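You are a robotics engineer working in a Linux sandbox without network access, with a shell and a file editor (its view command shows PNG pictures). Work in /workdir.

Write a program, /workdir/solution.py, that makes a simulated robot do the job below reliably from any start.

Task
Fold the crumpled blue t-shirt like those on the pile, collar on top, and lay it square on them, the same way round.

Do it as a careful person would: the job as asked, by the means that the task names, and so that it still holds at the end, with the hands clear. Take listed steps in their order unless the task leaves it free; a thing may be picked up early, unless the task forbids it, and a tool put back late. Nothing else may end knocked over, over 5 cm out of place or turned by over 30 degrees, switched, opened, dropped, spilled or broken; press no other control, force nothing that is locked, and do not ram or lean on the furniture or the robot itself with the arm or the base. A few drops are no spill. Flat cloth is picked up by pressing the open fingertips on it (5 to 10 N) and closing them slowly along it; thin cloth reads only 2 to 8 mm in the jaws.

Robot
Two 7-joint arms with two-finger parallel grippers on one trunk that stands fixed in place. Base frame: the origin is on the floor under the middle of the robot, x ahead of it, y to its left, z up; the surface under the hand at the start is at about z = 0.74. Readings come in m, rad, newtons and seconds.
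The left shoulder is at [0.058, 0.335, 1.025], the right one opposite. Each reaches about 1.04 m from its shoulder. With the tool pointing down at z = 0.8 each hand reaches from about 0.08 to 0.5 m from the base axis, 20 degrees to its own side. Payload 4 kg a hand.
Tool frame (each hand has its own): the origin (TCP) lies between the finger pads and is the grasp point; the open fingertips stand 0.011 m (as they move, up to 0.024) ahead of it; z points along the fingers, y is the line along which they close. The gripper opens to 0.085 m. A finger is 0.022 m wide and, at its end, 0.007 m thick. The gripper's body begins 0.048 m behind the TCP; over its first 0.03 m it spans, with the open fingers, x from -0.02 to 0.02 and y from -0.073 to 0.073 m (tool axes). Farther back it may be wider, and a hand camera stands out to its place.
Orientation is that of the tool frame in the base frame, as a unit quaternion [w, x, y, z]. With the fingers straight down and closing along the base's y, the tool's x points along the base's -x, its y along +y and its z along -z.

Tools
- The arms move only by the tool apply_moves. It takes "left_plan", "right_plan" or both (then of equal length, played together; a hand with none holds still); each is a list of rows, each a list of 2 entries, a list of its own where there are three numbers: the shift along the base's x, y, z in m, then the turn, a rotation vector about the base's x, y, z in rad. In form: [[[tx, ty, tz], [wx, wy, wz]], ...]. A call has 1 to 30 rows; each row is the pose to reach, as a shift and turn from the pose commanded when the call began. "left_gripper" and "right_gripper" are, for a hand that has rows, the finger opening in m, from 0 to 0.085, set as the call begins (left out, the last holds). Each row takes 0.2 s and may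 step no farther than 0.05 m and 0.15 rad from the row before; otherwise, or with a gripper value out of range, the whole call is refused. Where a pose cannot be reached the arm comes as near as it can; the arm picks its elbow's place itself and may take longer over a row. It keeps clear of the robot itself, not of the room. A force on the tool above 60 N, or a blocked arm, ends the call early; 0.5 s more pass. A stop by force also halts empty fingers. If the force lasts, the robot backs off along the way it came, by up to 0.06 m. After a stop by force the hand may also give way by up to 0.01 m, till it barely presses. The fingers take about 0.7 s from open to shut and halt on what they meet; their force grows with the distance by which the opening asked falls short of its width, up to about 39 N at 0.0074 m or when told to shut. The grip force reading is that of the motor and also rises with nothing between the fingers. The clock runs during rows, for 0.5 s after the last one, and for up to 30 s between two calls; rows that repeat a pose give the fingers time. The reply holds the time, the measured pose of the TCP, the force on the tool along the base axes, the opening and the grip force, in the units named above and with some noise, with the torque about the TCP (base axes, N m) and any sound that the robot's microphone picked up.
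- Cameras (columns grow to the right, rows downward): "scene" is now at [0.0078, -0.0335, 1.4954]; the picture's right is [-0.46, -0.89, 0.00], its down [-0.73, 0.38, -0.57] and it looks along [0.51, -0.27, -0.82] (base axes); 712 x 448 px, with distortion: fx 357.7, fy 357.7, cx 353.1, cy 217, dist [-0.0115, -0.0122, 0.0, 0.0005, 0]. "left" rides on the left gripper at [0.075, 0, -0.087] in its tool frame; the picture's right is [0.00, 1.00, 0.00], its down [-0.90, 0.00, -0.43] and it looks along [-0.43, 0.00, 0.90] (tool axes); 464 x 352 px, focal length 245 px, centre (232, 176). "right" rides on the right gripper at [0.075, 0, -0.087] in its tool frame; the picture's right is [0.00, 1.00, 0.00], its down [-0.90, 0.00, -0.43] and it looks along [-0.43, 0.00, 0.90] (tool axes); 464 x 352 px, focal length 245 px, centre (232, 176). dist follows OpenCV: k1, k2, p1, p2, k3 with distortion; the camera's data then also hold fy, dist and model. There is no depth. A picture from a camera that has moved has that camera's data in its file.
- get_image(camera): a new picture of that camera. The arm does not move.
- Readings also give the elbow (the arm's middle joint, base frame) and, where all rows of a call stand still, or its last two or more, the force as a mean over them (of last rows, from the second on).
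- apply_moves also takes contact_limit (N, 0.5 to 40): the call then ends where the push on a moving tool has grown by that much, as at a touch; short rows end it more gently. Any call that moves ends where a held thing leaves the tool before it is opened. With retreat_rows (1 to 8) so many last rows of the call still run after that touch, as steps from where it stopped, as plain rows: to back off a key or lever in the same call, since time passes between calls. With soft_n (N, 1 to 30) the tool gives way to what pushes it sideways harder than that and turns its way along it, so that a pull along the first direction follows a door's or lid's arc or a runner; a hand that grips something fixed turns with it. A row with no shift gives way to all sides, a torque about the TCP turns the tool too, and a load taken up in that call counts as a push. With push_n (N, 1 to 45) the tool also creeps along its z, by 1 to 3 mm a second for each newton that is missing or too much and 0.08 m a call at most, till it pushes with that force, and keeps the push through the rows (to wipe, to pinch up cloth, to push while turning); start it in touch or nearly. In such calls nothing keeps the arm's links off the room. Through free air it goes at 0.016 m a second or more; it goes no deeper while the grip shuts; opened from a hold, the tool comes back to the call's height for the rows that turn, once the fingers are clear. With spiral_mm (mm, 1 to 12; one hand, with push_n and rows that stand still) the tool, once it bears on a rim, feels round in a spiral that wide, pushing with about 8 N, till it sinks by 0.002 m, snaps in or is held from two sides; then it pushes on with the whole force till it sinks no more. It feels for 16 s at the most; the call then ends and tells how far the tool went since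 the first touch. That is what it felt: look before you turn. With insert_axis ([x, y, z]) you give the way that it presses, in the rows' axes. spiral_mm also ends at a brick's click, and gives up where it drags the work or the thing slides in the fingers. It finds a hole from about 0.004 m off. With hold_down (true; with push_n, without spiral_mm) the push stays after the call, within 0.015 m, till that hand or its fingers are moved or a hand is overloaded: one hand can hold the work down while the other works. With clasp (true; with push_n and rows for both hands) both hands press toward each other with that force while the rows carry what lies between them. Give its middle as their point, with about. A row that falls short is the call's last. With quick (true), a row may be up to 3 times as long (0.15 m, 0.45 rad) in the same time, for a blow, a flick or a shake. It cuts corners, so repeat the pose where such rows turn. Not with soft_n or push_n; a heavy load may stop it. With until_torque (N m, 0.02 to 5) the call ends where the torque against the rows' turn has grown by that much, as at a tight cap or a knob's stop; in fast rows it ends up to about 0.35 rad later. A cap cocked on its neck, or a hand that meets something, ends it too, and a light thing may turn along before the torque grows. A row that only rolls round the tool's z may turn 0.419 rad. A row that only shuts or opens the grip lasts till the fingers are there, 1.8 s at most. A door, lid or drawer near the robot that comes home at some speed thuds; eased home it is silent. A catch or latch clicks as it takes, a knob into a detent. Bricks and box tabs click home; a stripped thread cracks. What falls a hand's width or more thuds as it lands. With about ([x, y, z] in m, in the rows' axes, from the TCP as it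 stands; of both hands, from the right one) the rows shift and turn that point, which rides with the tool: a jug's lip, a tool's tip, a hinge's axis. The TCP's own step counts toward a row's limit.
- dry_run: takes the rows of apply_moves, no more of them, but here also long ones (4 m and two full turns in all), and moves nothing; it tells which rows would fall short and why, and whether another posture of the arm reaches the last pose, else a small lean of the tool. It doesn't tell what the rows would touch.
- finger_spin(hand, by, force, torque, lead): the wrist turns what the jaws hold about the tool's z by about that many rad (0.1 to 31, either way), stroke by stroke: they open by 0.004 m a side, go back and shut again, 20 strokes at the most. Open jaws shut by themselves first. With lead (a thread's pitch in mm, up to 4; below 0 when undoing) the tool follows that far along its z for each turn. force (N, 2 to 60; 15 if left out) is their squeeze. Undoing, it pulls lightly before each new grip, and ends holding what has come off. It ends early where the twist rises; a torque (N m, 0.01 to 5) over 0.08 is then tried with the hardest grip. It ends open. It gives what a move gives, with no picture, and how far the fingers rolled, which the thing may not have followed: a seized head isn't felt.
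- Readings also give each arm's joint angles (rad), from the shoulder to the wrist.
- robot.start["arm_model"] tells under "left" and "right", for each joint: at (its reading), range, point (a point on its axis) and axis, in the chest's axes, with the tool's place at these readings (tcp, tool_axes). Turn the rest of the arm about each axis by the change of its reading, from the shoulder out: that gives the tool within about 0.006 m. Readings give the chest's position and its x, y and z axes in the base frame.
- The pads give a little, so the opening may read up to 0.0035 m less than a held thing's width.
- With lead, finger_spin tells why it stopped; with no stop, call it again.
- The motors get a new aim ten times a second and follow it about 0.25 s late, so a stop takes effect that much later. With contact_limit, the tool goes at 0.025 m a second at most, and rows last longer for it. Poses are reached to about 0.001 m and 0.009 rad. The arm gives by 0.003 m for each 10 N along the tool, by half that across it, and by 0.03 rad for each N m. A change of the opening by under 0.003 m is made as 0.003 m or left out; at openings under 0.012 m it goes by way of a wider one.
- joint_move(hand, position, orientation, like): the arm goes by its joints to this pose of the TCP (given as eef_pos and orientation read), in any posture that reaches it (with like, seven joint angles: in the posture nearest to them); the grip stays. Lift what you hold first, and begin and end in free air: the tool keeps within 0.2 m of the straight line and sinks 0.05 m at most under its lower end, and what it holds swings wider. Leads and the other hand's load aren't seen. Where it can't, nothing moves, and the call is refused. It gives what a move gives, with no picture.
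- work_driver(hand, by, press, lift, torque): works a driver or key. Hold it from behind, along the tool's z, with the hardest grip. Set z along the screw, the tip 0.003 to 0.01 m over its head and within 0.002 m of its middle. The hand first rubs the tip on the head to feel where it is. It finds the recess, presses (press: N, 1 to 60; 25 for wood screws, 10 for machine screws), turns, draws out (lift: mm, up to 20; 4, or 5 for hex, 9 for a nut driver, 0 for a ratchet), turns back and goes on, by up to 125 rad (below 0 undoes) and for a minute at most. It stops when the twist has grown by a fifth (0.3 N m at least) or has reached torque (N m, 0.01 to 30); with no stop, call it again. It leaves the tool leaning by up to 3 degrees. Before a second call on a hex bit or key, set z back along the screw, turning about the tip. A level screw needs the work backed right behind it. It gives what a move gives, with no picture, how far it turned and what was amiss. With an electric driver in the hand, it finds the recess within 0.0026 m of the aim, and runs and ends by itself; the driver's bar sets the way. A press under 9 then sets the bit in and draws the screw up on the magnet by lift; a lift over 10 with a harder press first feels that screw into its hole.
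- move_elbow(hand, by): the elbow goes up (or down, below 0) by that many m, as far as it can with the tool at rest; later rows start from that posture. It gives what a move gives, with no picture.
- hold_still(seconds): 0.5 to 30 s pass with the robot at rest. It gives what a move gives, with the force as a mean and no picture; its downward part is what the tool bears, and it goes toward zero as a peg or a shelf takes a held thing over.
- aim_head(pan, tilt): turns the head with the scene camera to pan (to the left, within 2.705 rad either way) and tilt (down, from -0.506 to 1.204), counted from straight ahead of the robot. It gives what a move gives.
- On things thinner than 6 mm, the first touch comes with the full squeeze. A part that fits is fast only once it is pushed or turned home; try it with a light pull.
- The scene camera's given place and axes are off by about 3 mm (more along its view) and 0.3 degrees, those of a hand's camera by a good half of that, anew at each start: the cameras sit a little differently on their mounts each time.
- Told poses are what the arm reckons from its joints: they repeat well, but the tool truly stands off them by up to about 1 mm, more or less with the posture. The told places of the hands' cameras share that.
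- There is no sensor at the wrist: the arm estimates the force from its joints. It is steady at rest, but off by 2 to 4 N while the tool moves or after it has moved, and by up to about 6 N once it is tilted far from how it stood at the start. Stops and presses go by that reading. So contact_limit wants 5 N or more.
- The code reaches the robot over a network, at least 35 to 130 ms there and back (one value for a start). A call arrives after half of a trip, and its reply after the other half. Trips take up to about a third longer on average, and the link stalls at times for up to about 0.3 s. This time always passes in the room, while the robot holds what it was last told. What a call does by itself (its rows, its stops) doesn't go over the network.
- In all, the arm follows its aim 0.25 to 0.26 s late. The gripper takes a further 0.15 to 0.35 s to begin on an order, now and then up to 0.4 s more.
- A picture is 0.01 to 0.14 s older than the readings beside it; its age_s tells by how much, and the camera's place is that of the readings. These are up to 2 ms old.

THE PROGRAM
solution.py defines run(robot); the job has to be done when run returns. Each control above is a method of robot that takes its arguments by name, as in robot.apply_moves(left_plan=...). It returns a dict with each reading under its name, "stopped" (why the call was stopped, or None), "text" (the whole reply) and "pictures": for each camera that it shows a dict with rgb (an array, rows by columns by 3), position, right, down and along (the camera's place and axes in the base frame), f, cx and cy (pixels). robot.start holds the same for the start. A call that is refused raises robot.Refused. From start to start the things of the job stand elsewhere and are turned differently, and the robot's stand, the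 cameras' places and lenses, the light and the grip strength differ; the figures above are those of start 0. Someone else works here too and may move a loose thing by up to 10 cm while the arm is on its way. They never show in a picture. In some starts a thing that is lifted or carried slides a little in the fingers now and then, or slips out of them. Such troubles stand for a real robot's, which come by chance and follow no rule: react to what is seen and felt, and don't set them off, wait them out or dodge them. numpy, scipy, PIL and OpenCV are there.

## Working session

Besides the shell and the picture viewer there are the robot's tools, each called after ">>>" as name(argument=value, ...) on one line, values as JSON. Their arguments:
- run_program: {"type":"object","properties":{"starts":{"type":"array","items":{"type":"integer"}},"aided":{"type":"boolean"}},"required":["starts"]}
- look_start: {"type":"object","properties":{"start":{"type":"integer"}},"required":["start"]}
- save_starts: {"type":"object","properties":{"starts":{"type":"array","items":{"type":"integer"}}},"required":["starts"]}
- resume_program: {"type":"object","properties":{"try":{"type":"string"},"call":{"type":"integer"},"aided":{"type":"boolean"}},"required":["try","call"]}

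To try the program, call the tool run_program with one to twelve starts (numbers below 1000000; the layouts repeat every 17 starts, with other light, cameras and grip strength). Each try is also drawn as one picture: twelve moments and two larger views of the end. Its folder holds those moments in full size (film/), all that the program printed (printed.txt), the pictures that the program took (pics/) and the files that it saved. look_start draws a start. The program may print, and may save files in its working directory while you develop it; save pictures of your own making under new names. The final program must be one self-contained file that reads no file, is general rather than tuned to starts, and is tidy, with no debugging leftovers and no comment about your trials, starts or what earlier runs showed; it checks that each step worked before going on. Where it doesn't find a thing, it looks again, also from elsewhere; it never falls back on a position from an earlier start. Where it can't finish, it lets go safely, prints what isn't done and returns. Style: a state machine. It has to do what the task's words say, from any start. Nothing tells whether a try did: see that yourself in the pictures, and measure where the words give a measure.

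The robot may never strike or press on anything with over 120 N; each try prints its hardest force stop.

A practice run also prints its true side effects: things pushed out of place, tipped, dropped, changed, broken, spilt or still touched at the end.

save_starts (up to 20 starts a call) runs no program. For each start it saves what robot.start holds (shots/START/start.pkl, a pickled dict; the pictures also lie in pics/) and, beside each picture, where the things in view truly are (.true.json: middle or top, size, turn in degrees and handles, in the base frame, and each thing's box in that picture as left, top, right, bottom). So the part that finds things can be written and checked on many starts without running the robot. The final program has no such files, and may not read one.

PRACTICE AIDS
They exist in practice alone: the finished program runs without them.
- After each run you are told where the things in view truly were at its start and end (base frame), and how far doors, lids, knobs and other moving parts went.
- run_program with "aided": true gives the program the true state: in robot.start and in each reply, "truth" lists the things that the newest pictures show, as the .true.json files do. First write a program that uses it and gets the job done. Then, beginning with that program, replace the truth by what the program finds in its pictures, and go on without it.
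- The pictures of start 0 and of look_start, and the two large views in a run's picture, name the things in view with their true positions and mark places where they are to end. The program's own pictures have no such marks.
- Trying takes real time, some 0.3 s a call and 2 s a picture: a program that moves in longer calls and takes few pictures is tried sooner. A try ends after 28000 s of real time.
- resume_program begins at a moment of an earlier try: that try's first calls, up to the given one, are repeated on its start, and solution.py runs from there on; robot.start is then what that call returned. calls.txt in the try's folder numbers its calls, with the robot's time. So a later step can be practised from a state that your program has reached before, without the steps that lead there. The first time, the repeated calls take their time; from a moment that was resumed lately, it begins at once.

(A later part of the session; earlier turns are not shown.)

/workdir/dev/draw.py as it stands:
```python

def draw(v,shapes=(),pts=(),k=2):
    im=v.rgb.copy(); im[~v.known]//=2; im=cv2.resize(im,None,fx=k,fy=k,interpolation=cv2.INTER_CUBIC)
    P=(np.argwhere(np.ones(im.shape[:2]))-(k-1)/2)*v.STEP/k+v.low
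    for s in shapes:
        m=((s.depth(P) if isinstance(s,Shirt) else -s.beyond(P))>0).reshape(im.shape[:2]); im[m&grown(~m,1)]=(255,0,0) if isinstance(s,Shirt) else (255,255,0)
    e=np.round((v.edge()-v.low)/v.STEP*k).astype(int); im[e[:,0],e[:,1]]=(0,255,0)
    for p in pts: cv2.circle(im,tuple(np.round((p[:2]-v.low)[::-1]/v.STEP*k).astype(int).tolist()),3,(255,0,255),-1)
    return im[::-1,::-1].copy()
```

```bash
cd /workdir && cat src/6_*.py src/7_*.py; cat dev/hooks.py dev/build.py
```

```text
    def take_hem(self):
        arms, view = self.arms, self.bench.look()
        view.leave_out(Frame([view.edge()[:, 0].min() + 0.3, 0], 0))
        shirt = find_shirt(view, rad(np.arange(-32, 33, 8)))
        corners = {hand: find_corner(view, shirt.out(HEM * [-SIDE[hand], 1]), -SIDE[hand] * shirt.right - shirt.ahead)
                   for hand in HANDS}
        show('hem', view, [shirt], [c for c in corners.values() if c is not None]); log('HEM', shirt, shirt.agreement(view.edge()), *corners.values())  #dbg
        if any(corner is None or not self.on_table(corner) for corner in corners.values()):
            raise Setback("the hem does not lie on the table")
        if abs(np.linalg.norm(corners["left"] - corners["right"]) - 2 * HEM[0]) > 0.06:
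            raise Setback("the hem does not lie open")
        inset = V['inset']
        self.pinch({hand: (corner + SIDE[hand] * inset[0] * shirt.right + inset[1] * shirt.ahead,
                           shirt.angle + SIDE[hand] * rad(V['ridge'])) for hand, corner in corners.items()},
                   view, opening=V['opening'])
        self.span = 2 * (HEM[0] - inset[0]) + V['stretch']
        return self.lay_by_hem

    def lay_by_hem(self):
        """Swing the shirt out to the table's far edge, lay it face down and fold in the held corners."""
        arms, bench = self.arms, self.bench
        bite, extra = V['inset'][1], 0.0
        for _ in range(3):
            self.cast(LENGTH - bite, extra)
            view = bench.look()
            view.leave_out(Frame([bench.far - 0.4, 0], np.pi))
            edge, middle = view.edge(), np.mean(bench.free_span())
            shirt = Shirt([edge[:, 0].max(initial=0) - LENGTH, middle], 0)
            shirt = shirt.fitted(edge[off_sleeves(shirt.into(edge))])
            collar = shirt.out([0, LENGTH])[0]
            show('midlay', view, [shirt]); log('MIDLAY', bench.far, edge[:, 0].max(), collar, shirt, shirt.agreement(edge))  #dbg
            if collar > bench.far - 0.025:
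                break
            extra = min(extra + bench.far - collar, 0.12)
        else:
            raise Setback("the shirt does not swing far enough")
        self.shirt = Shirt([min(bench.near + 0.005, collar - LENGTH - 0.008), middle], 0)
        self.shirt.angle = heading(shirt.out([0, LENGTH]) - self.shirt.origin)
        corners = {hand: self.shirt.out([-SIDE[hand] * self.span / 2, bite]) for hand in HANDS}
        arms.move({hand: [self.carried(hand, corner + [0.035, 0], 0.09), self.carried(hand, corner, 0.012)]
                   for hand, corner in corners.items()})
        snap('scene')  #dbg
        if view.shows_print():
            raise Setback("the shirt lies face up")
        for hand, corner in corners.items():
            crease = self.side_crease(hand)
            arms.move({hand: self.flap(hand, corner, crease, V['spare'], 0.012)})
            self.let_go([hand], 0.04 * crease.ahead)
            arms.park([hand])
        self.folds_made = 0
        return self.fold_sleeves

    def cast(self, length, extra):
        """One step forward swings the hanging shirt out; it is set down at the end of that swing and half laid."""
        arms, collar = self.arms, self.bench.far + 0.005

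        def both(way, lean=0.0):
            return {hand: [self.apart(hand, self.span, x, height, arms.pose[hand][YAW], lean) for x, height in way]
                    for hand in HANDS}

        end = min(collar - 0.15, *(arms.farthest(hand, self.apart(hand, self.span, 1, 0)[1], 0.88) for hand in HANDS))
        step, top = V['gain'] * (collar - end) + extra, length + V['clear']
        lean = max(arms.lean(hand, pose) for hand, (pose,) in both([(end, top)]).items())
        rising, ready = both([((arms.tips("left")[0] + end - step) / 2, 0.3)]), both([(end - step, top)], lean)
        arms.move({hand: rising[hand] + ready[hand] for hand in HANDS}, BRISK, steady=True)
        arms.call("hold_still", seconds=1.0)
        snap('scene')  #dbg
        arms.swing(both([(end - share * step, top - drop) for share, drop in V['cast']], lean))
        snap('scene')  #dbg
        arms.move(both([(collar - length + rest - draped(rest, 0.07)[0], draped(rest, 0.07)[1])
                        for rest in (0.45, 0.35, 0.25)]))

    # ------------------------------------------------------------ states: folding

    def carried(self, hand, place, height, lean=0.0):
        """A pose that keeps the held cloth headed as it is."""
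        arms = self.arms
        pose = arms.at(hand, arms.within_reach(hand, place), height, arms.pose[hand][YAW], lean=lean)
        return arms.standing(hand, pose, RELEASE)

    def flap(self, hand, start, crease, spare, level):
        """The way over a crease, a frame that heads the way the flap goes, to a little short of the mirrored place."""
        along, reach = crease.into(start) * [1, -1]
        way = (0.008 - reach, 0.025), (-0.35 * reach, 0.7 * reach), (0.1 * reach, 0.72 * reach), (reach - spare, level)
        return [self.carried(hand, crease.out([along, ahead]), up) for ahead, up in way]

    def side_crease(self, hand):
        return Frame(self.shirt.out([-SIDE[hand] * self.bench.pile.size[0] / 2, 0]), self.shirt.angle - SIDE[hand] * np.pi / 2)

    def fold_sleeves(self):
        """Fold in the side whose sleeve lies out farthest, till neither does."""
        arms, view = self.arms, self.bench.look()
        edge = view.edge()
        edge = edge[self.shirt.into(edge)[:, 1] > 0.35]
        hand = min(HANDS, key=lambda hand: self.side_crease(hand).into(edge)[:, 1].min())
        crease = self.side_crease(hand)
        out = -crease.into(edge)[:, 1]
        show('sleeves', view, [self.shirt]); log('TIPS', hand, out.max(), self.shirt.into(edge[out.argmax()]))  #dbg
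        self.folds_made += 1
        if out.max() < 0.05 or self.folds_made > 4:
            half = self.bench.pile.size[0] / 2
            self.shirt = self.shirt.folded(-half, half)
            return self.fold_hem
        spot = inside(view, edge[out > out.max() - 0.008].mean(0), 0.016)
        self.pinch({hand: (spot, self.shirt.angle)}, view, opening=0.045)
        u, v = self.shirt.into(spot)
        arms.move({hand: self.flap(hand, self.shirt.out([u, max(v, TIP[1] - 0.01)]), crease, 0.05, 0.045)})
        for _ in range(3):
            excess = self.excess(crease, OTHER[hand])
            if abs(excess) < 0.005:
                break
            arms.move({hand: [self.carried(hand, arms.pose[hand][:2] + 1.8 * excess * crease.ahead, 0.045)]})
        arms.move({hand: [self.carried(hand, arms.pose[hand][:2], 0.018)]})
        self.let_go([hand], 0.03 * crease.ahead)
        arms.park([hand])
        return self.fold_sleeves

    def excess(self, crease, camera):
        """How far the fold beside the chest still lies outside its crease."""
        edge = np.vstack([self.bench.glance(name, 0.008).edge() for name in ("scene", camera)])
        out, up = -crease.into(edge)[:, 1], self.shirt.into(edge)[:, 1]
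        beside = (out > -0.06) & (np.abs(up - 0.48) < 0.12)
        log('EXCESS', self.shirt.into(self.arms.tips(OTHER[camera])[:2]), [np.median(out[m]) if m.any() else 9 for m in [(out > -0.06) & (np.abs(up - v) < 0.025) for v in np.arange(0.05, 0.61, 0.05)]])  #dbg
        return np.median(out[beside]) if beside.sum() > 10 else 0.0

    def inspect(self, height, what):
        """Find the partly folded shirt again and make sure that it has the shape it should."""
        view = self.bench.look(height)
        shirt = find_shirt(view, self.shirt.angle + rad(np.arange(-16, 17, 8)), self.shirt.folds)
        depth = shirt.depth(view.edge())
        show(what, view, [shirt]); log('INSPECT', what, self.shirt, '->', shirt, 'out', -depth.min(), 'in', depth.max(), 'size', shirt.box().size)  #dbg
        if np.abs(depth).max() > 0.15:
            stop()  #dbg
            raise Setback(f"the {what} is not neat")
        self.shirt = shirt
        return view

    def fold_hem(self):
        """Fold the hem up to the shoulders."""
        arms, view, shirt = self.arms, self.inspect(0.008, "strip"), self.shirt
        view.leave_out(Frame([self.bench.near - 0.01, 0], np.pi))
        spots = {hand: inside(view, shirt.out([u, 0]), V['hembite']) for hand, u in zip(HANDS, shirt.folds)}
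        self.pinch({hand: (spot, shirt.angle + SIDE[hand] * rad(V['ridge3'])) for hand, spot in spots.items()}, view, 0.005)
        lower = max(LENGTH - COLLAR_RISE - self.bench.pile.size[1], 0.3)
        arms.move({hand: self.flap(hand, spot, Frame(shirt.out([0, lower]), shirt.angle), V['spare3'], 0.025)
                   for hand, spot in spots.items()})
        self.let_go(HANDS, 0.025 * shirt.ahead)
        arms.park()
        self.shirt = shirt.folded(*shirt.folds[:2], lower)
        return self.fetch_pile

    # ------------------------------------------------------------ states: stacking

    def fetch_pile(self):
        """Where the left hand cannot reach across the pile, slide the pile nearer for a while."""
        arms, pile = self.arms, self.bench.pile
        x, y = pile.out([0.035 - pile.size[0] / 2, pile.size[1] / 2 + 0.04]) - arms.shoulder["left"][:2]
        if np.hypot(x, y) > REACH:
            room = self.shirt.box().corners()[:, 1].min() - pile.corners()[:, 1].max() - 0.02
            self.slide_pile(pile.origin + [0, min(-y - np.sqrt((REACH - 0.01) ** 2 - x ** 2), room)])
        return self.turn_over

    def slide_pile(self, goal):
        """Push the pile sideways with the open fingers."""
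        arms, bench = self.arms, self.bench
        for _ in range(4):
            pile = bench.pile
            way = goal - pile.origin
            if abs(way[1]) < 0.018:
                return
            outward = np.sign(way[1]) * pile.right
            touch = arms.at("right", pile.origin + (pile.size[0] / 2 + 0.011) * outward, 0.005,
                            pile.angle + np.pi / 2, pile.angle - np.pi / 2, rad(22))
            arms.move({"right": [shifted(touch, 0.023 * outward, 0.12)]}, BRISK, 0.075)
            arms.move({"right": [shifted(touch, 0.023 * outward), touch, shifted(touch, way)]}, 0.1)
            snap('scene')  #dbg
            arms.move({"right": [shifted(touch, way + 0.02 * outward, up) for up in (0.005, 0.15)]})
            arms.park()
            bench.move_pile(Frame(bench.badge.origin + way, bench.badge.angle))
            bench.follow_pile(bench.picture())
        raise Setback("the pile does not slide")

    def ends(self, fold):
        return {hand: fold.out([-SIDE[hand] * self.span / 2, 0]) for hand in HANDS}

    def turn_over(self):
        """Pinch the packet's fold with crossed hands, lift it and uncross them: now its face is turned away."""
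        arms, view = self.arms, self.inspect(0.012, "packet")
        packet = self.shirt.box()
        upper = nearer_hand(packet.origin - [0, 0.03])
        lower, way = OTHER[upper], SIDE[upper]
        self.span, self.offset, self.lays = packet.size[0] - 2 * V['corner'], np.zeros(2), 0
        fold = Frame(packet.out([0, V['bite'] - packet.size[1] / 2]), packet.angle - way * np.pi)
        spots = self.ends(fold)
        poses = {lower: arms.at(lower, spots[lower], 0.01, bearing=0.5 * arms.outward(lower, fold.origin), lean=rad(55)),
                 upper: arms.at(upper, spots[upper], 0.01, packet.angle - way * rad(V['yawh']), packet.angle)}
        poses = {hand: arms.standing(hand, pose, V['open2']) for hand, pose in poses.items()}
        if V['scoop']: pose = poses[lower] = arms.standing(lower, np.r_[spots[lower] + 0.02 * packet.ahead, 0.0, poses[lower][BEARING] - way * np.pi / 2, poses[lower][BEARING:]], 0.05); back = -0.06 * direction(pose[BEARING]); arms.move({lower: [shifted(pose, back, 0.2), shifted(pose, back, 0.04)]}, BRISK, 0.05); arms.move({lower: [shifted(pose, back), pose]}, 0.1); snap(lower); arms.grip([lower], 0); snap(lower); del poses[lower]  #dbg
        for hand, pose in poses.items():
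            arms.move({hand: [shifted(pose, up=0.2), shifted(pose, up=0.05)]}, BRISK, V['open2'])
        self.press_and_close(poses, view, V['open2'])
        poses = dict(arms.pose)  #dbg
        top = self.bench.pile_height + packet.size[1] + 0.05
        centre = np.array([0.65, 0.3 * packet.origin[1]])
        paths = {hand: [shifted(pose, up=0.05)] for hand, pose in poses.items()}
        for share, height, turn in [(0.35, 0.25, 0.02)] + [(1, top, turn) for turn in np.linspace(0.13, 1, 7)]:
            places = self.ends(Frame(fold.origin + share * (centre - fold.origin), fold.angle * (1 - turn)))
            for hand, pose in poses.items():
                bearing = pose[BEARING] + turn ** 2 * (arms.outward(hand, places[hand]) - pose[BEARING])
                lean = rad(np.interp(turn, [0.02, 0.13, 0.3, 0.6], [70, 77, 68, 40])) * (hand == lower)
                paths[hand].append(arms.at(hand, places[hand], height, pose[YAW] - turn * fold.angle, bearing, lean))
        arms.move({hand: path[:3] for hand, path in paths.items()})
        snap('scene')  #dbg
        arms.move({hand: path[3:] for hand, path in paths.items()}, steady=True)
        snap('scene')  #dbg
        return self.stack

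    def stack(self):
        """Lay the hanging packet on the pile, collar first and toward the robot."""
        arms, pile, level = self.arms, self.bench.pile, self.bench.pile_height
        length = self.shirt.box().size[1]
        hanging, last = length - V['bite'], V['bite'] + (COLLAR_RISE - length) / 2
        first = pile.size[1] / 2 + V['over']

        def both(way):
            return {hand: [self.carried(hand, pile.out([-SIDE[hand] * self.span / 2, ahead]) - self.offset,
                                        level + height, rad(V['lean'])) for ahead, height in way] for hand in HANDS}

        arms.move(both([(first, hanging + 0.05)]), steady=True)
        snap('scene')  #dbg
        way = [(first, hanging - V['dip'])]
        for rest in np.linspace(hanging - 0.09, 0, 5):
            ahead, up = draped(rest, V['taut'])
            way.append((last + rest - ahead, 0.015 + up))
        arms.move(both(way), steady=True)
        self.let_go(HANDS, -V['stroke'] * pile.ahead, 0.055)
        arms.park()
        self.lays += 1
        return self.check_stack

    def find_packet(self):
        """The packet's rectangle, from its print and the folds that were measured before it was turned over."""
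        view = self.bench.flat(*self.bench.picture(), self.bench.pile_height + PACKET_HEIGHT)
        badge = nearest_print(view, self.bench.badge)
        if badge is None:
            raise Setback("the packet does not lie face up on the pile")
        u, v = self.shirt.into(self.shirt.box().origin)
        packet = Box(badge.out([-u, v - BADGE]), badge.angle, self.shirt.box().size)
        show('stacked', view, [packet, self.bench.pile])  #dbg
        return badge, packet

    def check_stack(self):
        """Lift the packet again unless it lies square."""
        arms, bench, pile = self.arms, self.bench, self.bench.pile
        bench.from_above('right', pile); arms.park()  #dbg
        goal = Box(pile.out([0, COLLAR_RISE / 2]), pile.angle, self.shirt.box().size)
        badge, packet = self.find_packet()
        error = np.abs(pile.into(goal.corners()) - pile.into(packet.corners())).max()
        log('SQUARE', packet, goal, error)  #dbg
        if error < 0.014 or self.lays >= V['lays']:
            bench.badge, bench.pile_height = badge, bench.pile_height + PACKET_HEIGHT
            return self.return_pile
        self.offset += 0.7 * (packet.origin - goal.origin)
        spots = self.ends(Frame(packet.out([0, V['bite'] - packet.size[1] / 2]), packet.angle))
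        self.pinch({hand: (spot, packet.angle) for hand, spot in spots.items()}, None, bench.pile_height + 0.012, V['open2'])
        arms.move({hand: [self.carried(hand, spot + ahead * packet.ahead, bench.pile_height + up)
                          for ahead, up in ((0.01, 0.06), (0.14, 0.27), (0.3, 0.4))] for hand, spot in spots.items()})
        return self.stack

    def return_pile(self):
        self.slide_pile(self.bench.home)
        return None

    def withdraw(self):
        """Put down what is held, over the table's free part, and clear the hands."""
        arms = self.arms
        heights = {hand: arms.tips(hand)[2] for hand in HANDS}
        crossed = arms.tips("left")[1] < arms.tips("right")[1] + 0.1 and abs(heights["left"] - heights["right"]) < 0.1
        if any(heights[hand] > 0.15 for hand in arms.holding):
            with suppress(Setback):
                if crossed:
                    arms.rise(HANDS, 0.1 - min(heights.values()))
                else:
                    place = np.array([self.bench.near + 0.25, np.mean(self.bench.free_span())])
                    arms.move({hand: [arms.at(hand, place + [0, SIDE[hand] * 0.09], height, lean=rad(25))
                                      for height in (max(heights[hand], 0.45), 0.14)] for hand in HANDS}, 0.3)
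        arms.grip(HANDS, 0.06)
        low = [hand for hand in HANDS if arms.tips(hand)[2] < 0.2]
        if low:
            arms.rise(low, 0.12)
        arms.park()


def run(robot):
    job = Job(robot)
    state = job.survey
    state = resume(job, state)  #dbg
    for _ in range(80):
        checkpoint(job, state)  #dbg
        try:
            state = state()
        except LookAgain as reason:
            print(f"{state.__name__}: {reason}")
            job.withdraw()
        except (Setback, robot.Refused) as reason:
            print(f"{state.__name__}: {reason}")
            log('SETBACK', reason); snap('scene'); setback()  #dbg
            job.withdraw()
            state = job.pick_up if job.bench.pile else job.survey
        if state is None:
            return

# ================= development hooks
import pickle, time, json, os, glob
V = dict(first=None, off=(0, 0), anyface=0, stretch=0.005, inset=(0.022, 0.025), ridge=45, opening=0.045, spare=0.03, gain=0.9, clear=0.045, cast=[(.67,0),(.33,0),(0,0),(0,.02),(0,.07),(0,.12),(.15,.17)], hembite=0.022, ridge3=30, spare3=0.02, corner=0.035, bite=0.018, yawh=160, open2=0.06, over=0.035, dip=0.02, scoop=0, lean=25, taut=0.06, stroke=0.035, lays=1)
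G = dict(n=0, k=0, setbacks=0, t0=time.time(), mock=False)
PILES = np.array([(.577,-.415),(.459,-.383),(.448,-.233),(.731,-.449),(.616,-.595),(.494,-.84),(.495,-.314),(.606,-.66),(.55,-.70),(.514,-.774),(.637,-.656),(.571,-.662),(.569,-.401),(.663,-.61),(.598,-.564),(.627,-.384),(.475,-.558)])
def fmt(a):
    if isinstance(a, Frame): return f"<{a.origin.round(3)} {np.degrees(a.angle):.1f} {np.round(getattr(a,'folds',getattr(a,'size',[])),3)}>"
    if isinstance(a, (str, Exception, dict)) or a is None: return str(a)
    return str(np.round(np.asarray(a, float), 4).tolist())
def log(*a):
    with open('log.txt', 'a') as f: f.write(' '.join(map(fmt, a)) + '\n')
def show(name, v, shapes=(), pts=()):
    if not G['mock']: cv2.imwrite(f"v{G['n']:03d}_{name}.png", draw(v, shapes, pts, 1)[..., ::-1])
def snap(*cams):
    if not G['mock']:
        for c in cams: G['job'].arms.picture(c)
def stop():
    G['job'].withdraw(); raise SystemExit
def setback():
    G['setbacks'] += 1
    if G['setbacks'] > V.get('setbacks', 2): stop()
def _call(self, control, **kw):
    t = time.time(); raw = getattr(self.robot, control)(**kw); r = self.now = {**self.now, **raw}; (control != 'get_image' and 'left_joint angles' not in raw) and log('NO JOINTS', control); G['n'] += 1
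    what = kw.get('camera') or ','.join(f"{k[0]}{len(v)}" for k, v in kw.items() if k.endswith('plan'))
    if control == 'get_image':
        tr = [x for x in (r.get('truth') or []) if 'work' in x['name']]
        log(f" #{G['n']} pic {what}", {k: tr[0][k] for k in ('centre', 'size', 'top_z', 'corners', 'own_corners', 'neck') if k in tr[0]} if tr and what == 'scene' else '', str([(x['centre'], x['yaw']) for x in r.get('truth') or [] if 'folded' in x['name']]) if G.get('state') in ('fetch_pile', 'check_stack', 'return_pile') else '')
    else:
        log(f" #{G['n']} {control} {what} real {time.time()-t:.0f} t={r['time_s']}", *[f"| {self.tips(h).round(3)} F{r[h+'_force']} w{r[h+'_width']} e{r[h+'_elbow'][1]:.2f}" for h in HANDS], r.get('stopped') or '')
    return r
Arms.call = _call
def checkpoint(job, state):
    log('=====', state.__name__, 'call', G['n'], 'wall', time.time() - G['t0'])
    G['state'] = state.__name__
    if G['mock']: return
    enc = lambda o: ('FRAME', type(o).__name__, o.__dict__) if isinstance(o, Frame) else o
    pickle.dump(dict(state=state.__name__, n=G['n'], V=V, start={k: job.arms.start[k] for k in ('arm_model', 'chest axes', 'chest position')},
                     parts=[{k: enc(v) for k, v in o.__dict__.items() if k not in ('arms', 'bench', 'robot', 'start', 'now')} for o in (job, job.bench, job.arms)]),
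                open(f"s{G['n']:03d}_{state.__name__}.pkl", 'wb'))
    if time.time() - G['t0'] > V.get('limit', 3000) or state.__name__ == V.get('until'): raise SystemExit
def resume(job, state):
    G['job'] = job; saved = G.get('saved')
    if saved:
        for o, d in zip((job, job.bench, job.arms), saved['parts']):
            for k, v in d.items():
                if isinstance(v, tuple) and v[0] == 'FRAME': f = object.__new__(globals()[v[1]]); f.__dict__.update(v[2]); v = f
                setattr(o, k, v)
        state = getattr(job, V.get('state', saved['state'])); G['n'] = saved['n']
    log('VARIANT', V)
    return state
_run = run
def run(robot):
    if not G['mock']:
        for f in sorted(glob.glob('/workdir/queue/*.json')):
            try: os.rename(f, f + '.taken')
            except OSError: continue
            V.update(json.load(open(f + '.taken'))); break
        else:
            if QUEUE: V.update(QUEUE[int(abs(robot.start['left_eef_pos'][0]) * 1e4) % len(QUEUE)])
        if robot.start['time_s'] > 1:
            G['saved'] = pickle.load(open(V['from'], 'rb'))
            for k, v in G['saved']['start'].items(): robot.start[k] = v
    try: _run(robot)
    except SystemExit: pass
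    except Exception:
        import traceback; log(traceback.format_exc()); print(traceback.format_exc()[-150:])
    log('END wall', time.time() - G['t0'])
"""build.py dev '[{variant}, ...]' | final"""
import glob, sys, json, os, shutil
src = ''.join(open(f).read() for f in sorted(glob.glob('/workdir/src/*.py')))
if sys.argv[1] == 'final':
    src = ''.join(l for l in src.splitlines(True) if not l.rstrip().endswith('#dbg'))
else:
    q = eval(sys.argv[2]) if len(sys.argv) > 2 else []
    shutil.rmtree('/workdir/queue', ignore_errors=True); os.makedirs('/workdir/queue')
    for i, v in enumerate(q): json.dump(v, open(f'/workdir/queue/{i:02d}.json', 'w'))
    src += open('/workdir/dev/draw.py').read() + open('/workdir/dev/hooks.py').read() + f'QUEUE = {q!r}\n'
compile(src, 'solution.py', 'exec'); open('/workdir/solution.py', 'w').write(src); print(len(src.splitlines()), 'lines')
```

```bash
cd /workdir && python dev/build.py dev "[dict(limit=4300,setbacks=1,ridge=[45,10][i%2],stretch=[0.005,0.015][(i//2)%2],ridge3=[30,0,45][i%3],yawh=[160,90,45][(i//2)%3],scoop=int(i%4==3),bite=[0.018,0.025][(i//3)%2]) for i in range(12)]"
```

```text
1422 lines
```

>>> run_program(starts=[0,1,2,3,4,5,7,8,10,12,15,16], aided=true)

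```text
start 0: the program ran to its end; ended at 291 s after 181 calls; force stops 0; side effects: work shirt is still touched; picture: runs/013_start0/film.png
truly, at the start (base frame, m): blue work t-shirt middle [0.508, -0.066, 0.782], its own corners (two of the hem, then the upper outer ends) [[0.439, -0.111, 0.741], [0.535, -0.095, 0.799], [0.455, -0.18, 0.741], [0.476, -0.05, 0.741]], the middle of its top edge [0.515, -0.151, 0.742], 14% lying open; folded blue t-shirt middle [0.577, -0.415, 0.769], turned -79.0 degrees; folded blue t-shirt middle [0.581, -0.414, 0.749], turned -82.0 degrees
truly, at the end (base frame, m): blue work t-shirt middle [0.538, 0.06, 1.265], its own corners (two of the hem, then the upper outer ends) [[0.535, 0.053, 1.679], [0.497, 0.01, 1.419], [0.502, 0.032, 0.981], [0.59, 0.031, 1.149]], the middle of its top edge [0.563, 0.095, 0.989], 8% lying open; folded blue t-shirt middle [0.577, -0.415, 0.769], turned -79.0 degrees; folded blue t-shirt middle [0.581, -0.414, 0.749], turned -82.0 degrees
lay_by_hem: the shirt does not swing far enough

start 1: the program ran to its end; ended at 327 s after 200 calls; force stops 0; side effects: none; picture: runs/013_start1/film.png
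truly, at the start (base frame, m): blue work t-shirt middle [0.431, -0.024, 0.782], its own corners (two of the hem, then the upper outer ends) [[0.358, -0.064, 0.741], [0.455, -0.055, 0.799], [0.369, -0.134, 0.741], [0.4, -0.006, 0.741]], the middle of its top edge [0.431, -0.11, 0.742], 14% lying open; folded blue t-shirt middle [0.459, -0.383, 0.769], turned -86.0 degrees; folded blue t-shirt middle [0.464, -0.387, 0.749], turned -89.0 degrees
truly, at the end (base frame, m): blue work t-shirt middle [0.542, 0.175, 0.755], its own corners (two of the hem, then the upper outer ends) [[0.488, 0.013, 0.745], [0.479, 0.267, 0.791], [0.668, 0.428, 0.741], [0.641, -0.053, 0.741]], the middle of its top edge [0.789, 0.169, 0.742], 49% lying open
lay_by_hem: the shirt does not swing far enough
lay_by_hem: the shirt does not swing far enough

start 2: the program ran to its end; ended at 310 s after 171 calls; force stops 0; side effects: work shirt is still touched; picture: runs/013_start2/film.png
truly, at the start (base frame, m): blue work t-shirt middle [0.401, 0.097, 0.782], its own corners (two of the hem, then the upper outer ends) [[0.319, 0.085, 0.741], [0.414, 0.06, 0.799], [0.306, 0.015, 0.741], [0.378, 0.125, 0.741]], the middle of its top edge [0.372, 0.017, 0.742], 14% lying open; folded blue t-shirt middle [0.448, -0.233, 0.769], turned -100.0 degrees; folded blue t-shirt middle [0.451, -0.242, 0.749], turned -103.0 degrees
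truly, at the end (base frame, m): blue work t-shirt middle [0.546, 0.223, 1.254], its own corners (two of the hem, then the upper outer ends) [[0.53, 0.271, 1.28], [0.543, 0.238, 1.648], [0.517, 0.184, 1.151], [0.611, 0.309, 0.969]], the middle of its top edge [0.437, 0.173, 0.999], 10% lying open; folded blue t-shirt middle [0.448, -0.233, 0.769], turned -100.0 degrees; folded blue t-shirt middle [0.451, -0.242, 0.749], turned -103.0 degrees
lay_by_hem: the shirt does not swing far enough

start 3: the program ran to its end; ended at 312 s after 211 calls; force stops 0; side effects: work shirt is still touched; picture: runs/013_start3/film.png
truly, at the start (base frame, m): blue work t-shirt middle [0.56, -0.129, 0.782], its own corners (two of the hem, then the upper outer ends) [[0.512, -0.197, 0.741], [0.596, -0.146, 0.799], [0.553, -0.255, 0.741], [0.525, -0.127, 0.741]], the middle of its top edge [0.598, -0.206, 0.742], 14% lying open; folded blue t-shirt middle [0.731, -0.449, 0.769], turned -93.0 degrees; folded blue t-shirt middle [0.736, -0.461, 0.749], turned -96.0 degrees
truly, at the end (base frame, m): blue work t-shirt middle [0.544, 0.003, 1.195], its own corners (two of the hem, then the upper outer ends) [[0.494, 0.035, 1.456], [0.556, 0.063, 1.429], [0.561, 0.069, 1.005], [0.436, 0.008, 1.026]], the middle of its top edge [0.557, -0.084, 1.014], 9% lying open
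lay_by_hem: the shirt does not swing far enough

start 4: the program ran to its end; ended at 313 s after 198 calls; force stops 0; side effects: work shirt is still touched; picture: runs/013_start4/film.png
truly, at the start (base frame, m): blue work t-shirt middle [0.536, -0.216, 0.782], its own corners (two of the hem, then the upper outer ends) [[0.472, -0.269, 0.741], [0.566, -0.243, 0.799], [0.496, -0.335, 0.741], [0.503, -0.205, 0.741]], the middle of its top edge [0.552, -0.301, 0.742], 14% lying open; folded blue t-shirt middle [0.616, -0.595, 0.769], turned -84.0 degrees; folded blue t-shirt middle [0.621, -0.597, 0.749], turned -87.0 degrees
truly, at the end (base frame, m): blue work t-shirt middle [0.555, 0.011, 1.326], its own corners (two of the hem, then the upper outer ends) [[0.592, -0.034, 1.193], [0.51, 0.054, 0.96], [0.551, 0.045, 1.045], [0.544, 0.006, 1.658]], the middle of its top edge [0.586, -0.039, 1.38], 7% lying open
lay_by_hem: the shirt does not swing far enough

start 5: the program ran to its end; ended at 317 s after 208 calls; force stops 0; side effects: work shirt is still touched; picture: runs/013_start5/film.png
truly, at the start (base frame, m): blue work t-shirt middle [0.458, -0.447, 0.782], its own corners (two of the hem, then the upper outer ends) [[0.375, -0.456, 0.741], [0.469, -0.485, 0.799], [0.359, -0.525, 0.741], [0.436, -0.419, 0.741]], the middle of its top edge [0.425, -0.526, 0.742], 14% lying open; folded blue t-shirt middle [0.494, -0.84, 0.769], turned -88.0 degrees; folded blue t-shirt middle [0.5, -0.847, 0.749], turned -91.0 degrees
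truly, at the end (base frame, m): blue work t-shirt middle [0.544, -0.107, 1.33], its own corners (two of the hem, then the upper outer ends) [[0.507, -0.111, 1.115], [0.54, -0.037, 0.948], [0.606, -0.19, 1.129], [0.525, -0.082, 1.695]], the middle of its top edge [0.587, -0.071, 1.482], 9% lying open

start 7: the program ran to its end; ended at 288 s after 176 calls; force stops 0; side effects: work shirt is still touched; picture: runs/013_start7/film.png
truly, at the start (base frame, m): blue work t-shirt middle [0.561, -0.313, 0.782], its own corners (two of the hem, then the upper outer ends) [[0.494, -0.362, 0.741], [0.589, -0.34, 0.799], [0.514, -0.43, 0.741], [0.528, -0.299, 0.741]], the middle of its top edge [0.572, -0.398, 0.742], 14% lying open; folded blue t-shirt middle [0.606, -0.66, 0.769], turned -91.0 degrees; folded blue t-shirt middle [0.612, -0.67, 0.749], turned -94.0 degrees
truly, at the end (base frame, m): blue work t-shirt middle [0.807, -0.128, 0.745], its own corners (two of the hem, then the upper outer ends) [[0.472, -0.349, 0.742], [0.514, 0.082, 0.741], [0.865, 0.198, 0.749], [0.974, -0.48, 0.754]], the middle of its top edge [0.843, -0.126, 0.746], 73% lying open; folded blue t-shirt middle [0.606, -0.66, 0.769], turned -91.0 degrees; folded blue t-shirt middle [0.612, -0.67, 0.749], turned -94.0 degrees
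lay_by_hem: the shirt does not swing far enough

start 8: the program ran to its end; ended at 366 s after 217 calls; force stops 0; side effects: shirt pile was pushed out of place; picture: runs/013_start8/film.png
truly, at the start (base frame, m): blue work t-shirt middle [0.493, -0.332, 0.782], its own corners (two of the hem, then the upper outer ends) [[0.416, -0.364, 0.741], [0.514, -0.366, 0.799], [0.421, -0.435, 0.741], [0.464, -0.312, 0.741]], the middle of its top edge [0.484, -0.418, 0.742], 14% lying open
truly, at the end (base frame, m): blue work t-shirt middle [0.59, -0.481, 0.786], its own corners (two of the hem, then the upper outer ends) [[0.72, -0.461, 0.792], [0.53, -0.628, 0.755], [0.643, -0.69, 0.748], [0.699, -0.394, 0.786]], the middle of its top edge [0.774, -0.468, 0.742], 39% lying open

start 10: the program ran to its end; ended at 296 s after 179 calls; force stops 0; side effects: work shirt is still touched; picture: runs/013_start10/film.png
truly, at the start (base frame, m): blue work t-shirt middle [0.584, -0.244, 0.782], its own corners (two of the hem, then the upper outer ends) [[0.518, -0.294, 0.741], [0.612, -0.271, 0.799], [0.539, -0.362, 0.741], [0.55, -0.231, 0.741]], the middle of its top edge [0.597, -0.329, 0.742], 14% lying open; folded blue t-shirt middle [0.637, -0.656, 0.769], turned -87.0 degrees; folded blue t-shirt middle [0.642, -0.661, 0.749], turned -90.0 degrees
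truly, at the end (base frame, m): blue work t-shirt middle [0.803, -0.099, 0.747], its own corners (two of the hem, then the upper outer ends) [[0.471, -0.289, 0.741], [0.502, 0.15, 0.75], [0.933, 0.213, 0.759], [0.979, -0.42, 0.767]], the middle of its top edge [0.892, -0.135, 0.746], 73% lying open; folded blue t-shirt middle [0.637, -0.656, 0.769], turned -87.0 degrees; folded blue t-shirt middle [0.642, -0.661, 0.749], turned -90.0 degrees
lay_by_hem: the shirt does not swing far enough

start 12: the program ran to its end; ended at 348 s after 232 calls; force stops 0; side effects: work shirt is still touched; picture: runs/013_start12/film.png
truly, at the start (base frame, m): blue work t-shirt middle [0.407, -0.006, 0.782], its own corners (two of the hem, then the upper outer ends) [[0.33, -0.035, 0.741], [0.427, -0.04, 0.799], [0.331, -0.106, 0.741], [0.379, 0.016, 0.741]], the middle of its top edge [0.396, -0.091, 0.742], 14% lying open; folded blue t-shirt middle [0.569, -0.401, 0.769], turned -92.0 degrees; folded blue t-shirt middle [0.574, -0.412, 0.749], turned -94.0 degrees
truly, at the end (base frame, m): blue work t-shirt middle [0.665, 0.143, 0.755], its own corners (two of the hem, then the upper outer ends) [[0.786, -0.257, 0.756], [0.51, 0.041, 0.75], [0.812, 0.495, 0.841], [0.387, -0.014, 0.755]], the middle of its top edge [0.508, 0.344, 0.742], 59% lying open; folded blue t-shirt middle [0.569, -0.401, 0.769], turned -92.0 degrees; folded blue t-shirt middle [0.574, -0.412, 0.749], turned -94.0 degrees
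lay_by_hem: the shirt does not swing far enough

start 15: the program ran to its end; ended at 331 s after 207 calls; force stops 0; side effects: none; picture: runs/013_start15/film.png
truly, at the start (base frame, m): blue work t-shirt middle [0.596, 0.064, 0.782], its own corners (two of the hem, then the upper outer ends) [[0.54, 0.003, 0.741], [0.629, 0.043, 0.799], [0.574, -0.059, 0.741], [0.561, 0.071, 0.741]], the middle of its top edge [0.624, -0.017, 0.742], 14% lying open; folded blue t-shirt middle [0.627, -0.384, 0.769], turned -92.0 degrees
truly, at the end (base frame, m): blue work t-shirt middle [0.818, 0.142, 0.748], its own corners (two of the hem, then the upper outer ends) [[0.603, 0.264, 0.75], [0.914, 0.535, 0.753], [0.554, 0.251, 0.742], [0.908, -0.16, 0.741]], the middle of its top edge [0.727, -0.089, 0.742], 54% lying open
lay_by_hem: the shirt does not swing far enough

start 16: the program ran to its end; ended at 373 s after 246 calls; force stops 0; side effects: shirt pile was pushed out of place; work shirt is still touched; picture: runs/013_start16/film.png
truly, at the start (base frame, m): blue work t-shirt middle [0.336, -0.244, 0.782], its own corners (two of the hem, then the upper outer ends) [[0.266, -0.289, 0.741], [0.363, -0.273, 0.799], [0.283, -0.358, 0.741], [0.304, -0.229, 0.741]], the middle of its top edge [0.342, -0.33, 0.742], 14% lying open; folded blue t-shirt middle [0.475, -0.558, 0.769], turned -100.0 degrees; folded blue t-shirt middle [0.477, -0.567, 0.749], turned -102.0 degrees
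truly, at the end (base frame, m): blue work t-shirt middle [0.528, -0.014, 1.17], its own corners (two of the hem, then the upper outer ends) [[0.506, 0.041, 1.279], [0.561, 0.001, 1.552], [0.502, 0.079, 1.06], [0.569, -0.047, 0.905]], the middle of its top edge [0.466, -0.011, 0.954], 11% lying open
check_stack: the packet does not lie face up on the pile
```

```bash
cd /workdir && for d in runs/013_*; do echo "--- $d"; grep -E "VARIANT" $d/log.txt | grep -oE "'(stretch|ridge|ridge3|yawh|scoop|bite)': [0-9.]+" | tr '\n' ' '; echo; grep -E "=====|HEM|MIDLAY|TIPS|INSPECT|PILE|SQUARE|SETBACK|Error|END" $d/log.txt | cut -c1-170 | sed 's/===== //; s/ call / /; s/ wall / /' | awk '/^[a-z]/{printf "%s(%d,%d) ",$1,$2,$3; next}{print "\n  "$0}' | grep -v '^$'; done
```

```text
--- runs/013_start0
'stretch': 0.005 'ridge': 45 'ridge3': 45 'bite': 0.018 'yawh': 90 'scoop': 0 
survey(0,0) pick_up(13,31) take_lowest(20,401) take_lowest(32,820) spread(48,1000) lay_by_sleeves(62,1445) take_hem(74,1774) 
  HEM <[0.429 0.183] -3.1 [-1.  1. -1.]> 1.03 [0.4425, 0.4175] [0.425, -0.045]
lay_by_hem(84,1959) 
  MIDLAY 1.0525 1.0125 1.0017 <[0.324 0.106] 9.1 [-1.  1. -1.]> 0.49
  MIDLAY 1.0525 1.015 1.0057 <[0.333 0.091] 11.3 [-1.  1. -1.]> 0.45
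  MIDLAY 1.0525 1.0175 1.0059 <[0.332 0.098] 10.8 [-1.  1. -1.]> 0.435
  SETBACK the shirt does not swing far enough
pick_up(112,2736) take_lowest(125,2987) take_lowest(137,3280) spread(144,3339) pick_up(158,3749) take_lowest(169,4091) take_lowest(181,4408) 
  END 4408.6203
--- runs/013_start1
'stretch': 0.015 'ridge': 45 'ridge3': 45 'bite': 0.018 'yawh': 90 'scoop': 0 
survey(0,0) pick_up(13,31) take_lowest(20,348) take_lowest(32,652) spread(41,771) lay_by_sleeves(55,1168) take_hem(68,1472) 
  HEM <[0.363 0.197] -2.1 [-1.  1. -1.]> 1.0 [0.3725, 0.4325] [0.365, -0.025]
lay_by_hem(78,1593) 
  MIDLAY 0.9025 0.8625 0.8661 <[0.18  0.168] 1.6 [-1.  1. -1.]> 0.5275
  MIDLAY 0.9025 0.855 0.8564 <[0.171 0.161] 2.0 [-1.  1. -1.]> 0.4225
  MIDLAY 0.9025 0.85 0.8521 <[0.166 0.17 ] 1.7 [-1.  1. -1.]> 0.4075
  SETBACK the shirt does not swing far enough
pick_up(105,2525) take_lowest(115,2745) take_lowest(127,2975) spread(134,3043) lay_by_sleeves(148,3372) take_hem(163,3717) 
  HEM <[0.381 0.184] -2.0 [-1.  1. -1.]> 1.02 [0.39, 0.4125] [0.38, -0.045]
lay_by_hem(173,3868) 
  MIDLAY 0.9025 0.845 0.845 <[0.159 0.166] -0.4 [-1.  1. -1.]> 0.4475
  MIDLAY 0.9025 0.8325 0.8328 <[0.147 0.162] -0.1 [-1.  1. -1.]> 0.4425
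  MIDLAY 0.9025 0.815 0.8147 <[0.129 0.159] 0.5 [-1.  1. -1.]> 0.4375
  SETBACK the shirt does not swing far enough
  END 4481.0994
--- runs/013_start10
'stretch': 0.005 'ridge': 10 'ridge3': 0 'bite': 0.018 'yawh': 160 'scoop': 0 
survey(0,0) pick_up(13,33) take_lowest(20,399) take_lowest(30,726) spread(39,796) lay_by_sleeves(53,1111) take_hem(66,1419) 
  HEM <[ 0.501 -0.145] 2.0 [-1.  1. -1.]> 1.0375 [0.5, 0.0825] [0.5075, -0.38]
lay_by_hem(76,1608) 
  MIDLAY 1.105 0.97 0.9684 <[ 0.283 -0.096] 1.9 [-1.  1. -1.]> 0.44
  MIDLAY 1.105 0.96 0.9586 <[ 0.273 -0.097] 1.9 [-1.  1. -1.]> 0.4275
  MIDLAY 1.105 0.9625 0.9597 <[ 0.274 -0.092] 2.0 [-1.  1. -1.]> 0.425
  SETBACK the shirt does not swing far enough
pick_up(106,2575) take_lowest(119,2945) take_lowest(131,3282) spread(140,3369) lay_by_sleeves(154,3864) take_hem(169,4162) 
  HEM <[ 0.479 -0.065] -5.7 [-1.  1. -1.]> 1.0 [0.505, 0.165] [0.46, -0.2975]
lay_by_hem(179,4315) 
  END 4315.5758
--- runs/013_start12
'stretch': 0.015 'ridge': 45 'ridge3': 30 'bite': 0.018 'yawh': 160 'scoop': 0 
survey(0,0) pick_up(13,32) take_lowest(20,378) take_lowest(32,703) spread(41,806) lay_by_sleeves(55,1372) take_hem(67,1706) 
  HEM <[0.322 0.221] -5.2 [-1.  1. -1.]> 0.9725 [0.345, 0.455] [0.3125, 0.0]
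lay_by_hem(77,1894) 
  MIDLAY 0.945 0.895 0.8964 <[0.211 0.142] 1.4 [-1.  1. -1.]> 0.56
  MIDLAY 0.945 0.8975 0.9038 <[0.222 0.185] -6.7 [-1.  1. -1.]> 0.4
  MIDLAY 0.945 0.905 0.9158 <[0.231 0.127] 3.9 [-1.  1. -1.]> 0.42
  SETBACK the shirt does not swing far enough
pick_up(104,2563) take_lowest(114,2750) take_lowest(135,3057) spread(142,3125) pick_up(156,3335) take_lowest(167,3555) spread(176,3660) pick_up(190,3900) take_lowest(202,4113) spread(218,4279) lay_by_sleeves(232,4515) 
  END 4515.6504
--- runs/013_start15
'stretch': 0.005 'ridge': 10 'ridge3': 30 'bite': 0.025 'yawh': 90 'scoop': 0 
survey(0,0) pick_up(13,33) take_lowest(20,401) take_lowest(30,775) spread(55,1020) lay_by_sleeves(69,1497) take_hem(81,1820) 
  HEM <[0.476 0.153] 1.2 [-1.  1. -1.]> 1.045 [0.4775, 0.3825] [0.48, -0.0825]
lay_by_hem(91,2031) 
  MIDLAY 1.0975 0.975 0.967 <[0.287 0.244] -7.5 [-1.  1. -1.]> 0.5025
  MIDLAY 1.0975 0.995 0.9833 <[0.309 0.255] -10.7 [-1.  1. -1.]> 0.435
  MIDLAY 1.0975 0.99 0.9785 <[0.307 0.263] -11.7 [-1.  1. -1.]> 0.4175
  SETBACK the shirt does not swing far enough
pick_up(122,2783) take_lowest(133,2936) spread(140,3034) pick_up(154,3265) take_lowest(165,3506) take_lowest(179,3912) spread(193,4063) pick_up(207,4312) 
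  END 4312.4424
--- runs/013_start16
'stretch': 0.005 'ridge': 45 'ridge3': 30 'bite': 0.018 'yawh': 160 'scoop': 0 
survey(0,0) pick_up(13,32) take_lowest(20,399) take_lowest(32,684) spread(39,735) lay_by_sleeves(53,1068) take_hem(65,1302) 
  HEM <[0.367 0.046] -3.1 [-1.  1. -1.]> 1.0175 [0.3825, 0.28] [0.365, -0.185]
lay_by_hem(75,1506) 
  MIDLAY 0.9025 0.87 0.8652 <[ 0.181 -0.006] 4.2 [-1.  1. -1.]> 0.7
  MIDLAY 0.9025 0.8825 0.8772 <[0.192 0.003] 2.9 [-1.  1. -1.]> 0.69
  MIDLAY 0.9025 0.8875 0.8833 <[0.199 0.003] 3.9 [-1.  1. -1.]> 0.7775
fold_sleeves(110,2512) 
  TIPS right 0.1696 [0.2764, 0.5407]
fold_sleeves(136,2707) 
  TIPS left 0.1254 [-0.2961, 0.5257]
fold_sleeves(157,2871) 
  TIPS left 0.0161 [-0.1761, 0.3507]
fold_hem(158,2873) 
  INSPECT strip <[0.189 0.009] 3.4 [-0.139  0.139 -1.   ]> -> <[0.173 0.051] 8.9 [-0.091  0.22  -1.   ]> out 0.0271 in 0.0542 size [0.3102, 0.686]
fetch_pile(178,3177) 
  PILE MOVED <[ 0.437 -0.509] -9.8 []> <[ 0.441 -0.492] -9.2 []>
turn_over(184,3195) 
  INSPECT packet <[0.173 0.051] 8.9 [-0.091  0.22   0.322]> -> <[ 0.166 -0.052] 8.1 [-0.219  0.12   0.371]> out 0.0193 in 0.0196 size [0.3385, 0.3149]
stack(201,3612) check_stack(215,4068) 
  SETBACK the packet does not lie face up on the pile
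pick_up(222,4081) take_lowest(230,4275) take_lowest(246,4490) 
  END 4490.2192
--- runs/013_start2
'stretch': 0.005 'ridge': 10 'ridge3': 45 'bite': 0.025 'yawh': 45 'scoop': 0 
survey(0,0) pick_up(14,37) take_lowest(21,373) take_lowest(33,696) spread(40,821) lay_by_sleeves(54,1255) take_hem(67,1685) 
  HEM <[0.394 0.308] -0.2 [-1.  1. -1.]> 1.035 [0.395, 0.54] [0.4, 0.08]
lay_by_hem(77,1964) 
  MIDLAY 0.89 0.8325 0.8391 <[0.154 0.346] -2.5 [-1.  1. -1.]> 0.2575
  MIDLAY 0.89 0.8225 0.7824 <[0.151 0.56 ] -23.1 [-1.  1. -1.]> 0.2175
  MIDLAY 0.89 0.835 0.8275 <[0.151 0.388] -9.4 [-1.  1. -1.]> 0.365
  SETBACK the shirt does not swing far enough
pick_up(114,3089) take_lowest(125,3324) take_lowest(137,3728) spread(146,3826) pick_up(161,4181) take_lowest(171,4417) 
  END 4417.1511
--- runs/013_start3
'stretch': 0.015 'ridge': 45 'ridge3': 0 'bite': 0.025 'yawh': 45 'scoop': 0 
survey(0,0) pick_up(13,30) take_lowest(20,349) take_lowest(34,736) spread(50,856) lay_by_sleeves(64,1197) take_hem(76,1465) 
  HEM <[0.468 0.013] 6.0 [-1.  1. -1.]> 1.01 [0.4475, 0.245] [0.4925, -0.2225]
lay_by_hem(86,1596) 
  MIDLAY 1.1025 1.02 1.0112 <[0.329 0.085] 6.2 [-1.  1. -1.]> 0.45
  MIDLAY 1.1025 1.0125 1.0038 <[0.32  0.109] 4.8 [-1.  1. -1.]> 0.555
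  MIDLAY 1.1025 1.015 1.0098 <[0.325 0.116] 3.5 [-1.  1. -1.]> 0.59
  SETBACK the shirt does not swing far enough
pick_up(114,2503) take_lowest(126,2720) take_lowest(140,3014) take_lowest(150,3241) spread(157,3306) pick_up(172,3658) take_lowest(183,3985) take_lowest(197,4205) spread(211,4338) 
  END 4338.1121
--- runs/013_start4
'stretch': 0.015 'ridge': 10 'ridge3': 45 'bite': 0.025 'yawh': 45 'scoop': 1 
survey(0,0) pick_up(13,30) take_lowest(20,408) take_lowest(32,696) spread(41,800) lay_by_sleeves(55,1227) take_hem(69,1604) 
  HEM <[ 0.462 -0.002] -8.0 [-1.  1. -1.]> 0.9875 [0.505, 0.2275] [0.4375, -0.235]
lay_by_hem(79,1798) 
  MIDLAY 1.0475 0.9925 0.9847 <[ 0.3  -0.05] 3.3 [-1.  1. -1.]> 0.5825
  MIDLAY 1.0475 0.98 0.9724 <[ 0.288 -0.055] 3.5 [-1.  1. -1.]> 0.535
  MIDLAY 1.0475 0.97 0.9639 <[ 0.279 -0.05 ] 2.9 [-1.  1. -1.]> 0.545
  SETBACK the shirt does not swing far enough
pick_up(108,2559) take_lowest(119,2802) take_lowest(131,3066) spread(138,3141) pick_up(152,3373) take_lowest(163,3739) spread(172,3893) pick_up(186,4148) take_lowest(198,4352) 
  END 4352.8751
--- runs/013_start5
'stretch': 0.015 'ridge': 10 'ridge3': 0 'bite': 0.018 'yawh': 160 'scoop': 1 
survey(0,0) pick_up(15,38) take_lowest(22,468) take_lowest(35,908) spread(44,1043) pick_up(58,1413) take_lowest(69,1769) spread(83,1954) pick_up(98,2283) take_lowest(109,2503) spread(118,2577) pick_up(133,2826) take_lowest(145,3075) spread(159,3247) pick_up(174,3557) take_lowest(185,3902) take_lowest(199,4240) spread(208,4308) 
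  END 4308.3274
--- runs/013_start7
'stretch': 0.015 'ridge': 10 'ridge3': 30 'bite': 0.025 'yawh': 90 'scoop': 1 
survey(0,0) pick_up(13,32) take_lowest(20,544) take_lowest(34,957) spread(41,1047) lay_by_sleeves(55,1574) take_hem(68,1948) 
  HEM <[ 0.461 -0.123] 0.5 [-1.  1. -1.]> 0.99 [0.4575, 0.1125] [0.48, -0.35]
lay_by_hem(78,2167) 
  MIDLAY 1.09 0.98 0.9767 <[ 0.292 -0.122] -3.6 [-1.  1. -1.]> 0.4725
  MIDLAY 1.09 0.9625 0.957 <[ 0.274 -0.103] -5.2 [-1.  1. -1.]> 0.45
  MIDLAY 1.09 0.9725 0.9673 <[ 0.284 -0.105] -5.2 [-1.  1. -1.]> 0.45
  SETBACK the shirt does not swing far enough
pick_up(108,2869) take_lowest(118,3080) take_lowest(130,3377) spread(139,3520) lay_by_sleeves(153,3999) take_hem(166,4234) 
  HEM <[ 0.479 -0.124] -1.3 [-1.  1. -1.]> 0.98 [0.5, 0.0975] [0.4725, -0.3625]
lay_by_hem(176,4352) 
  END 4352.3241
--- runs/013_start8
'stretch': 0.005 'ridge': 45 'ridge3': 0 'bite': 0.025 'yawh': 45 'scoop': 0 
survey(0,0) pick_up(13,31) take_lowest(20,409) take_lowest(32,819) spread(43,950) lay_by_sleeves(57,1450) take_hem(69,1778) 
  HEM <[ 0.357 -0.152] -2.8 [-1.  1. -1.]> 1.025 [0.3725, 0.08] [0.35, -0.385]
lay_by_hem(79,1975) 
  MIDLAY 0.995 0.965 0.9659 <[ 0.281 -0.198] 2.4 [-1.  1. -1.]> 0.44
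  MIDLAY 0.995 0.9675 0.961 <[ 0.28  -0.219] 6.8 [-1.  1. -1.]> 0.4975
  MIDLAY 0.995 0.97 0.9784 <[ 0.294 -0.188] 4.1 [-1.  1. -1.]> 0.465
fold_sleeves(115,2960) 
  TIPS right 0.1677 [0.2757, 0.5306]
fold_sleeves(137,3164) 
  TIPS left 0.1288 [-0.2943, 0.4431]
fold_sleeves(159,3351) 
  TIPS left 0.0194 [-0.1793, 0.3506]
fold_hem(160,3353) 
  INSPECT strip <[ 0.284 -0.179] 3.4 [-0.139  0.139 -1.   ]> -> <[ 0.261 -0.207] 6.5 [-0.172  0.136 -1.   ]> out 0.0412 in 0.0485 size [0.308, 0.686]
fetch_pile(180,3731) 
  PILE MOVED <[ 0.517 -0.48 ] -6.7 []> <[ 0.523 -0.47 ] -6.5 []>
turn_over(187,3761) 
  INSPECT packet <[ 0.261 -0.207] 6.5 [-0.172  0.136  0.318]> -> <[ 0.252 -0.179] 2.1 [-0.197  0.131  0.342]> out 0.0381 in 0.0395 size [0.328, 0.3443]
stack(203,4082) check_stack(217,4378) 
  END 4378.4501
```

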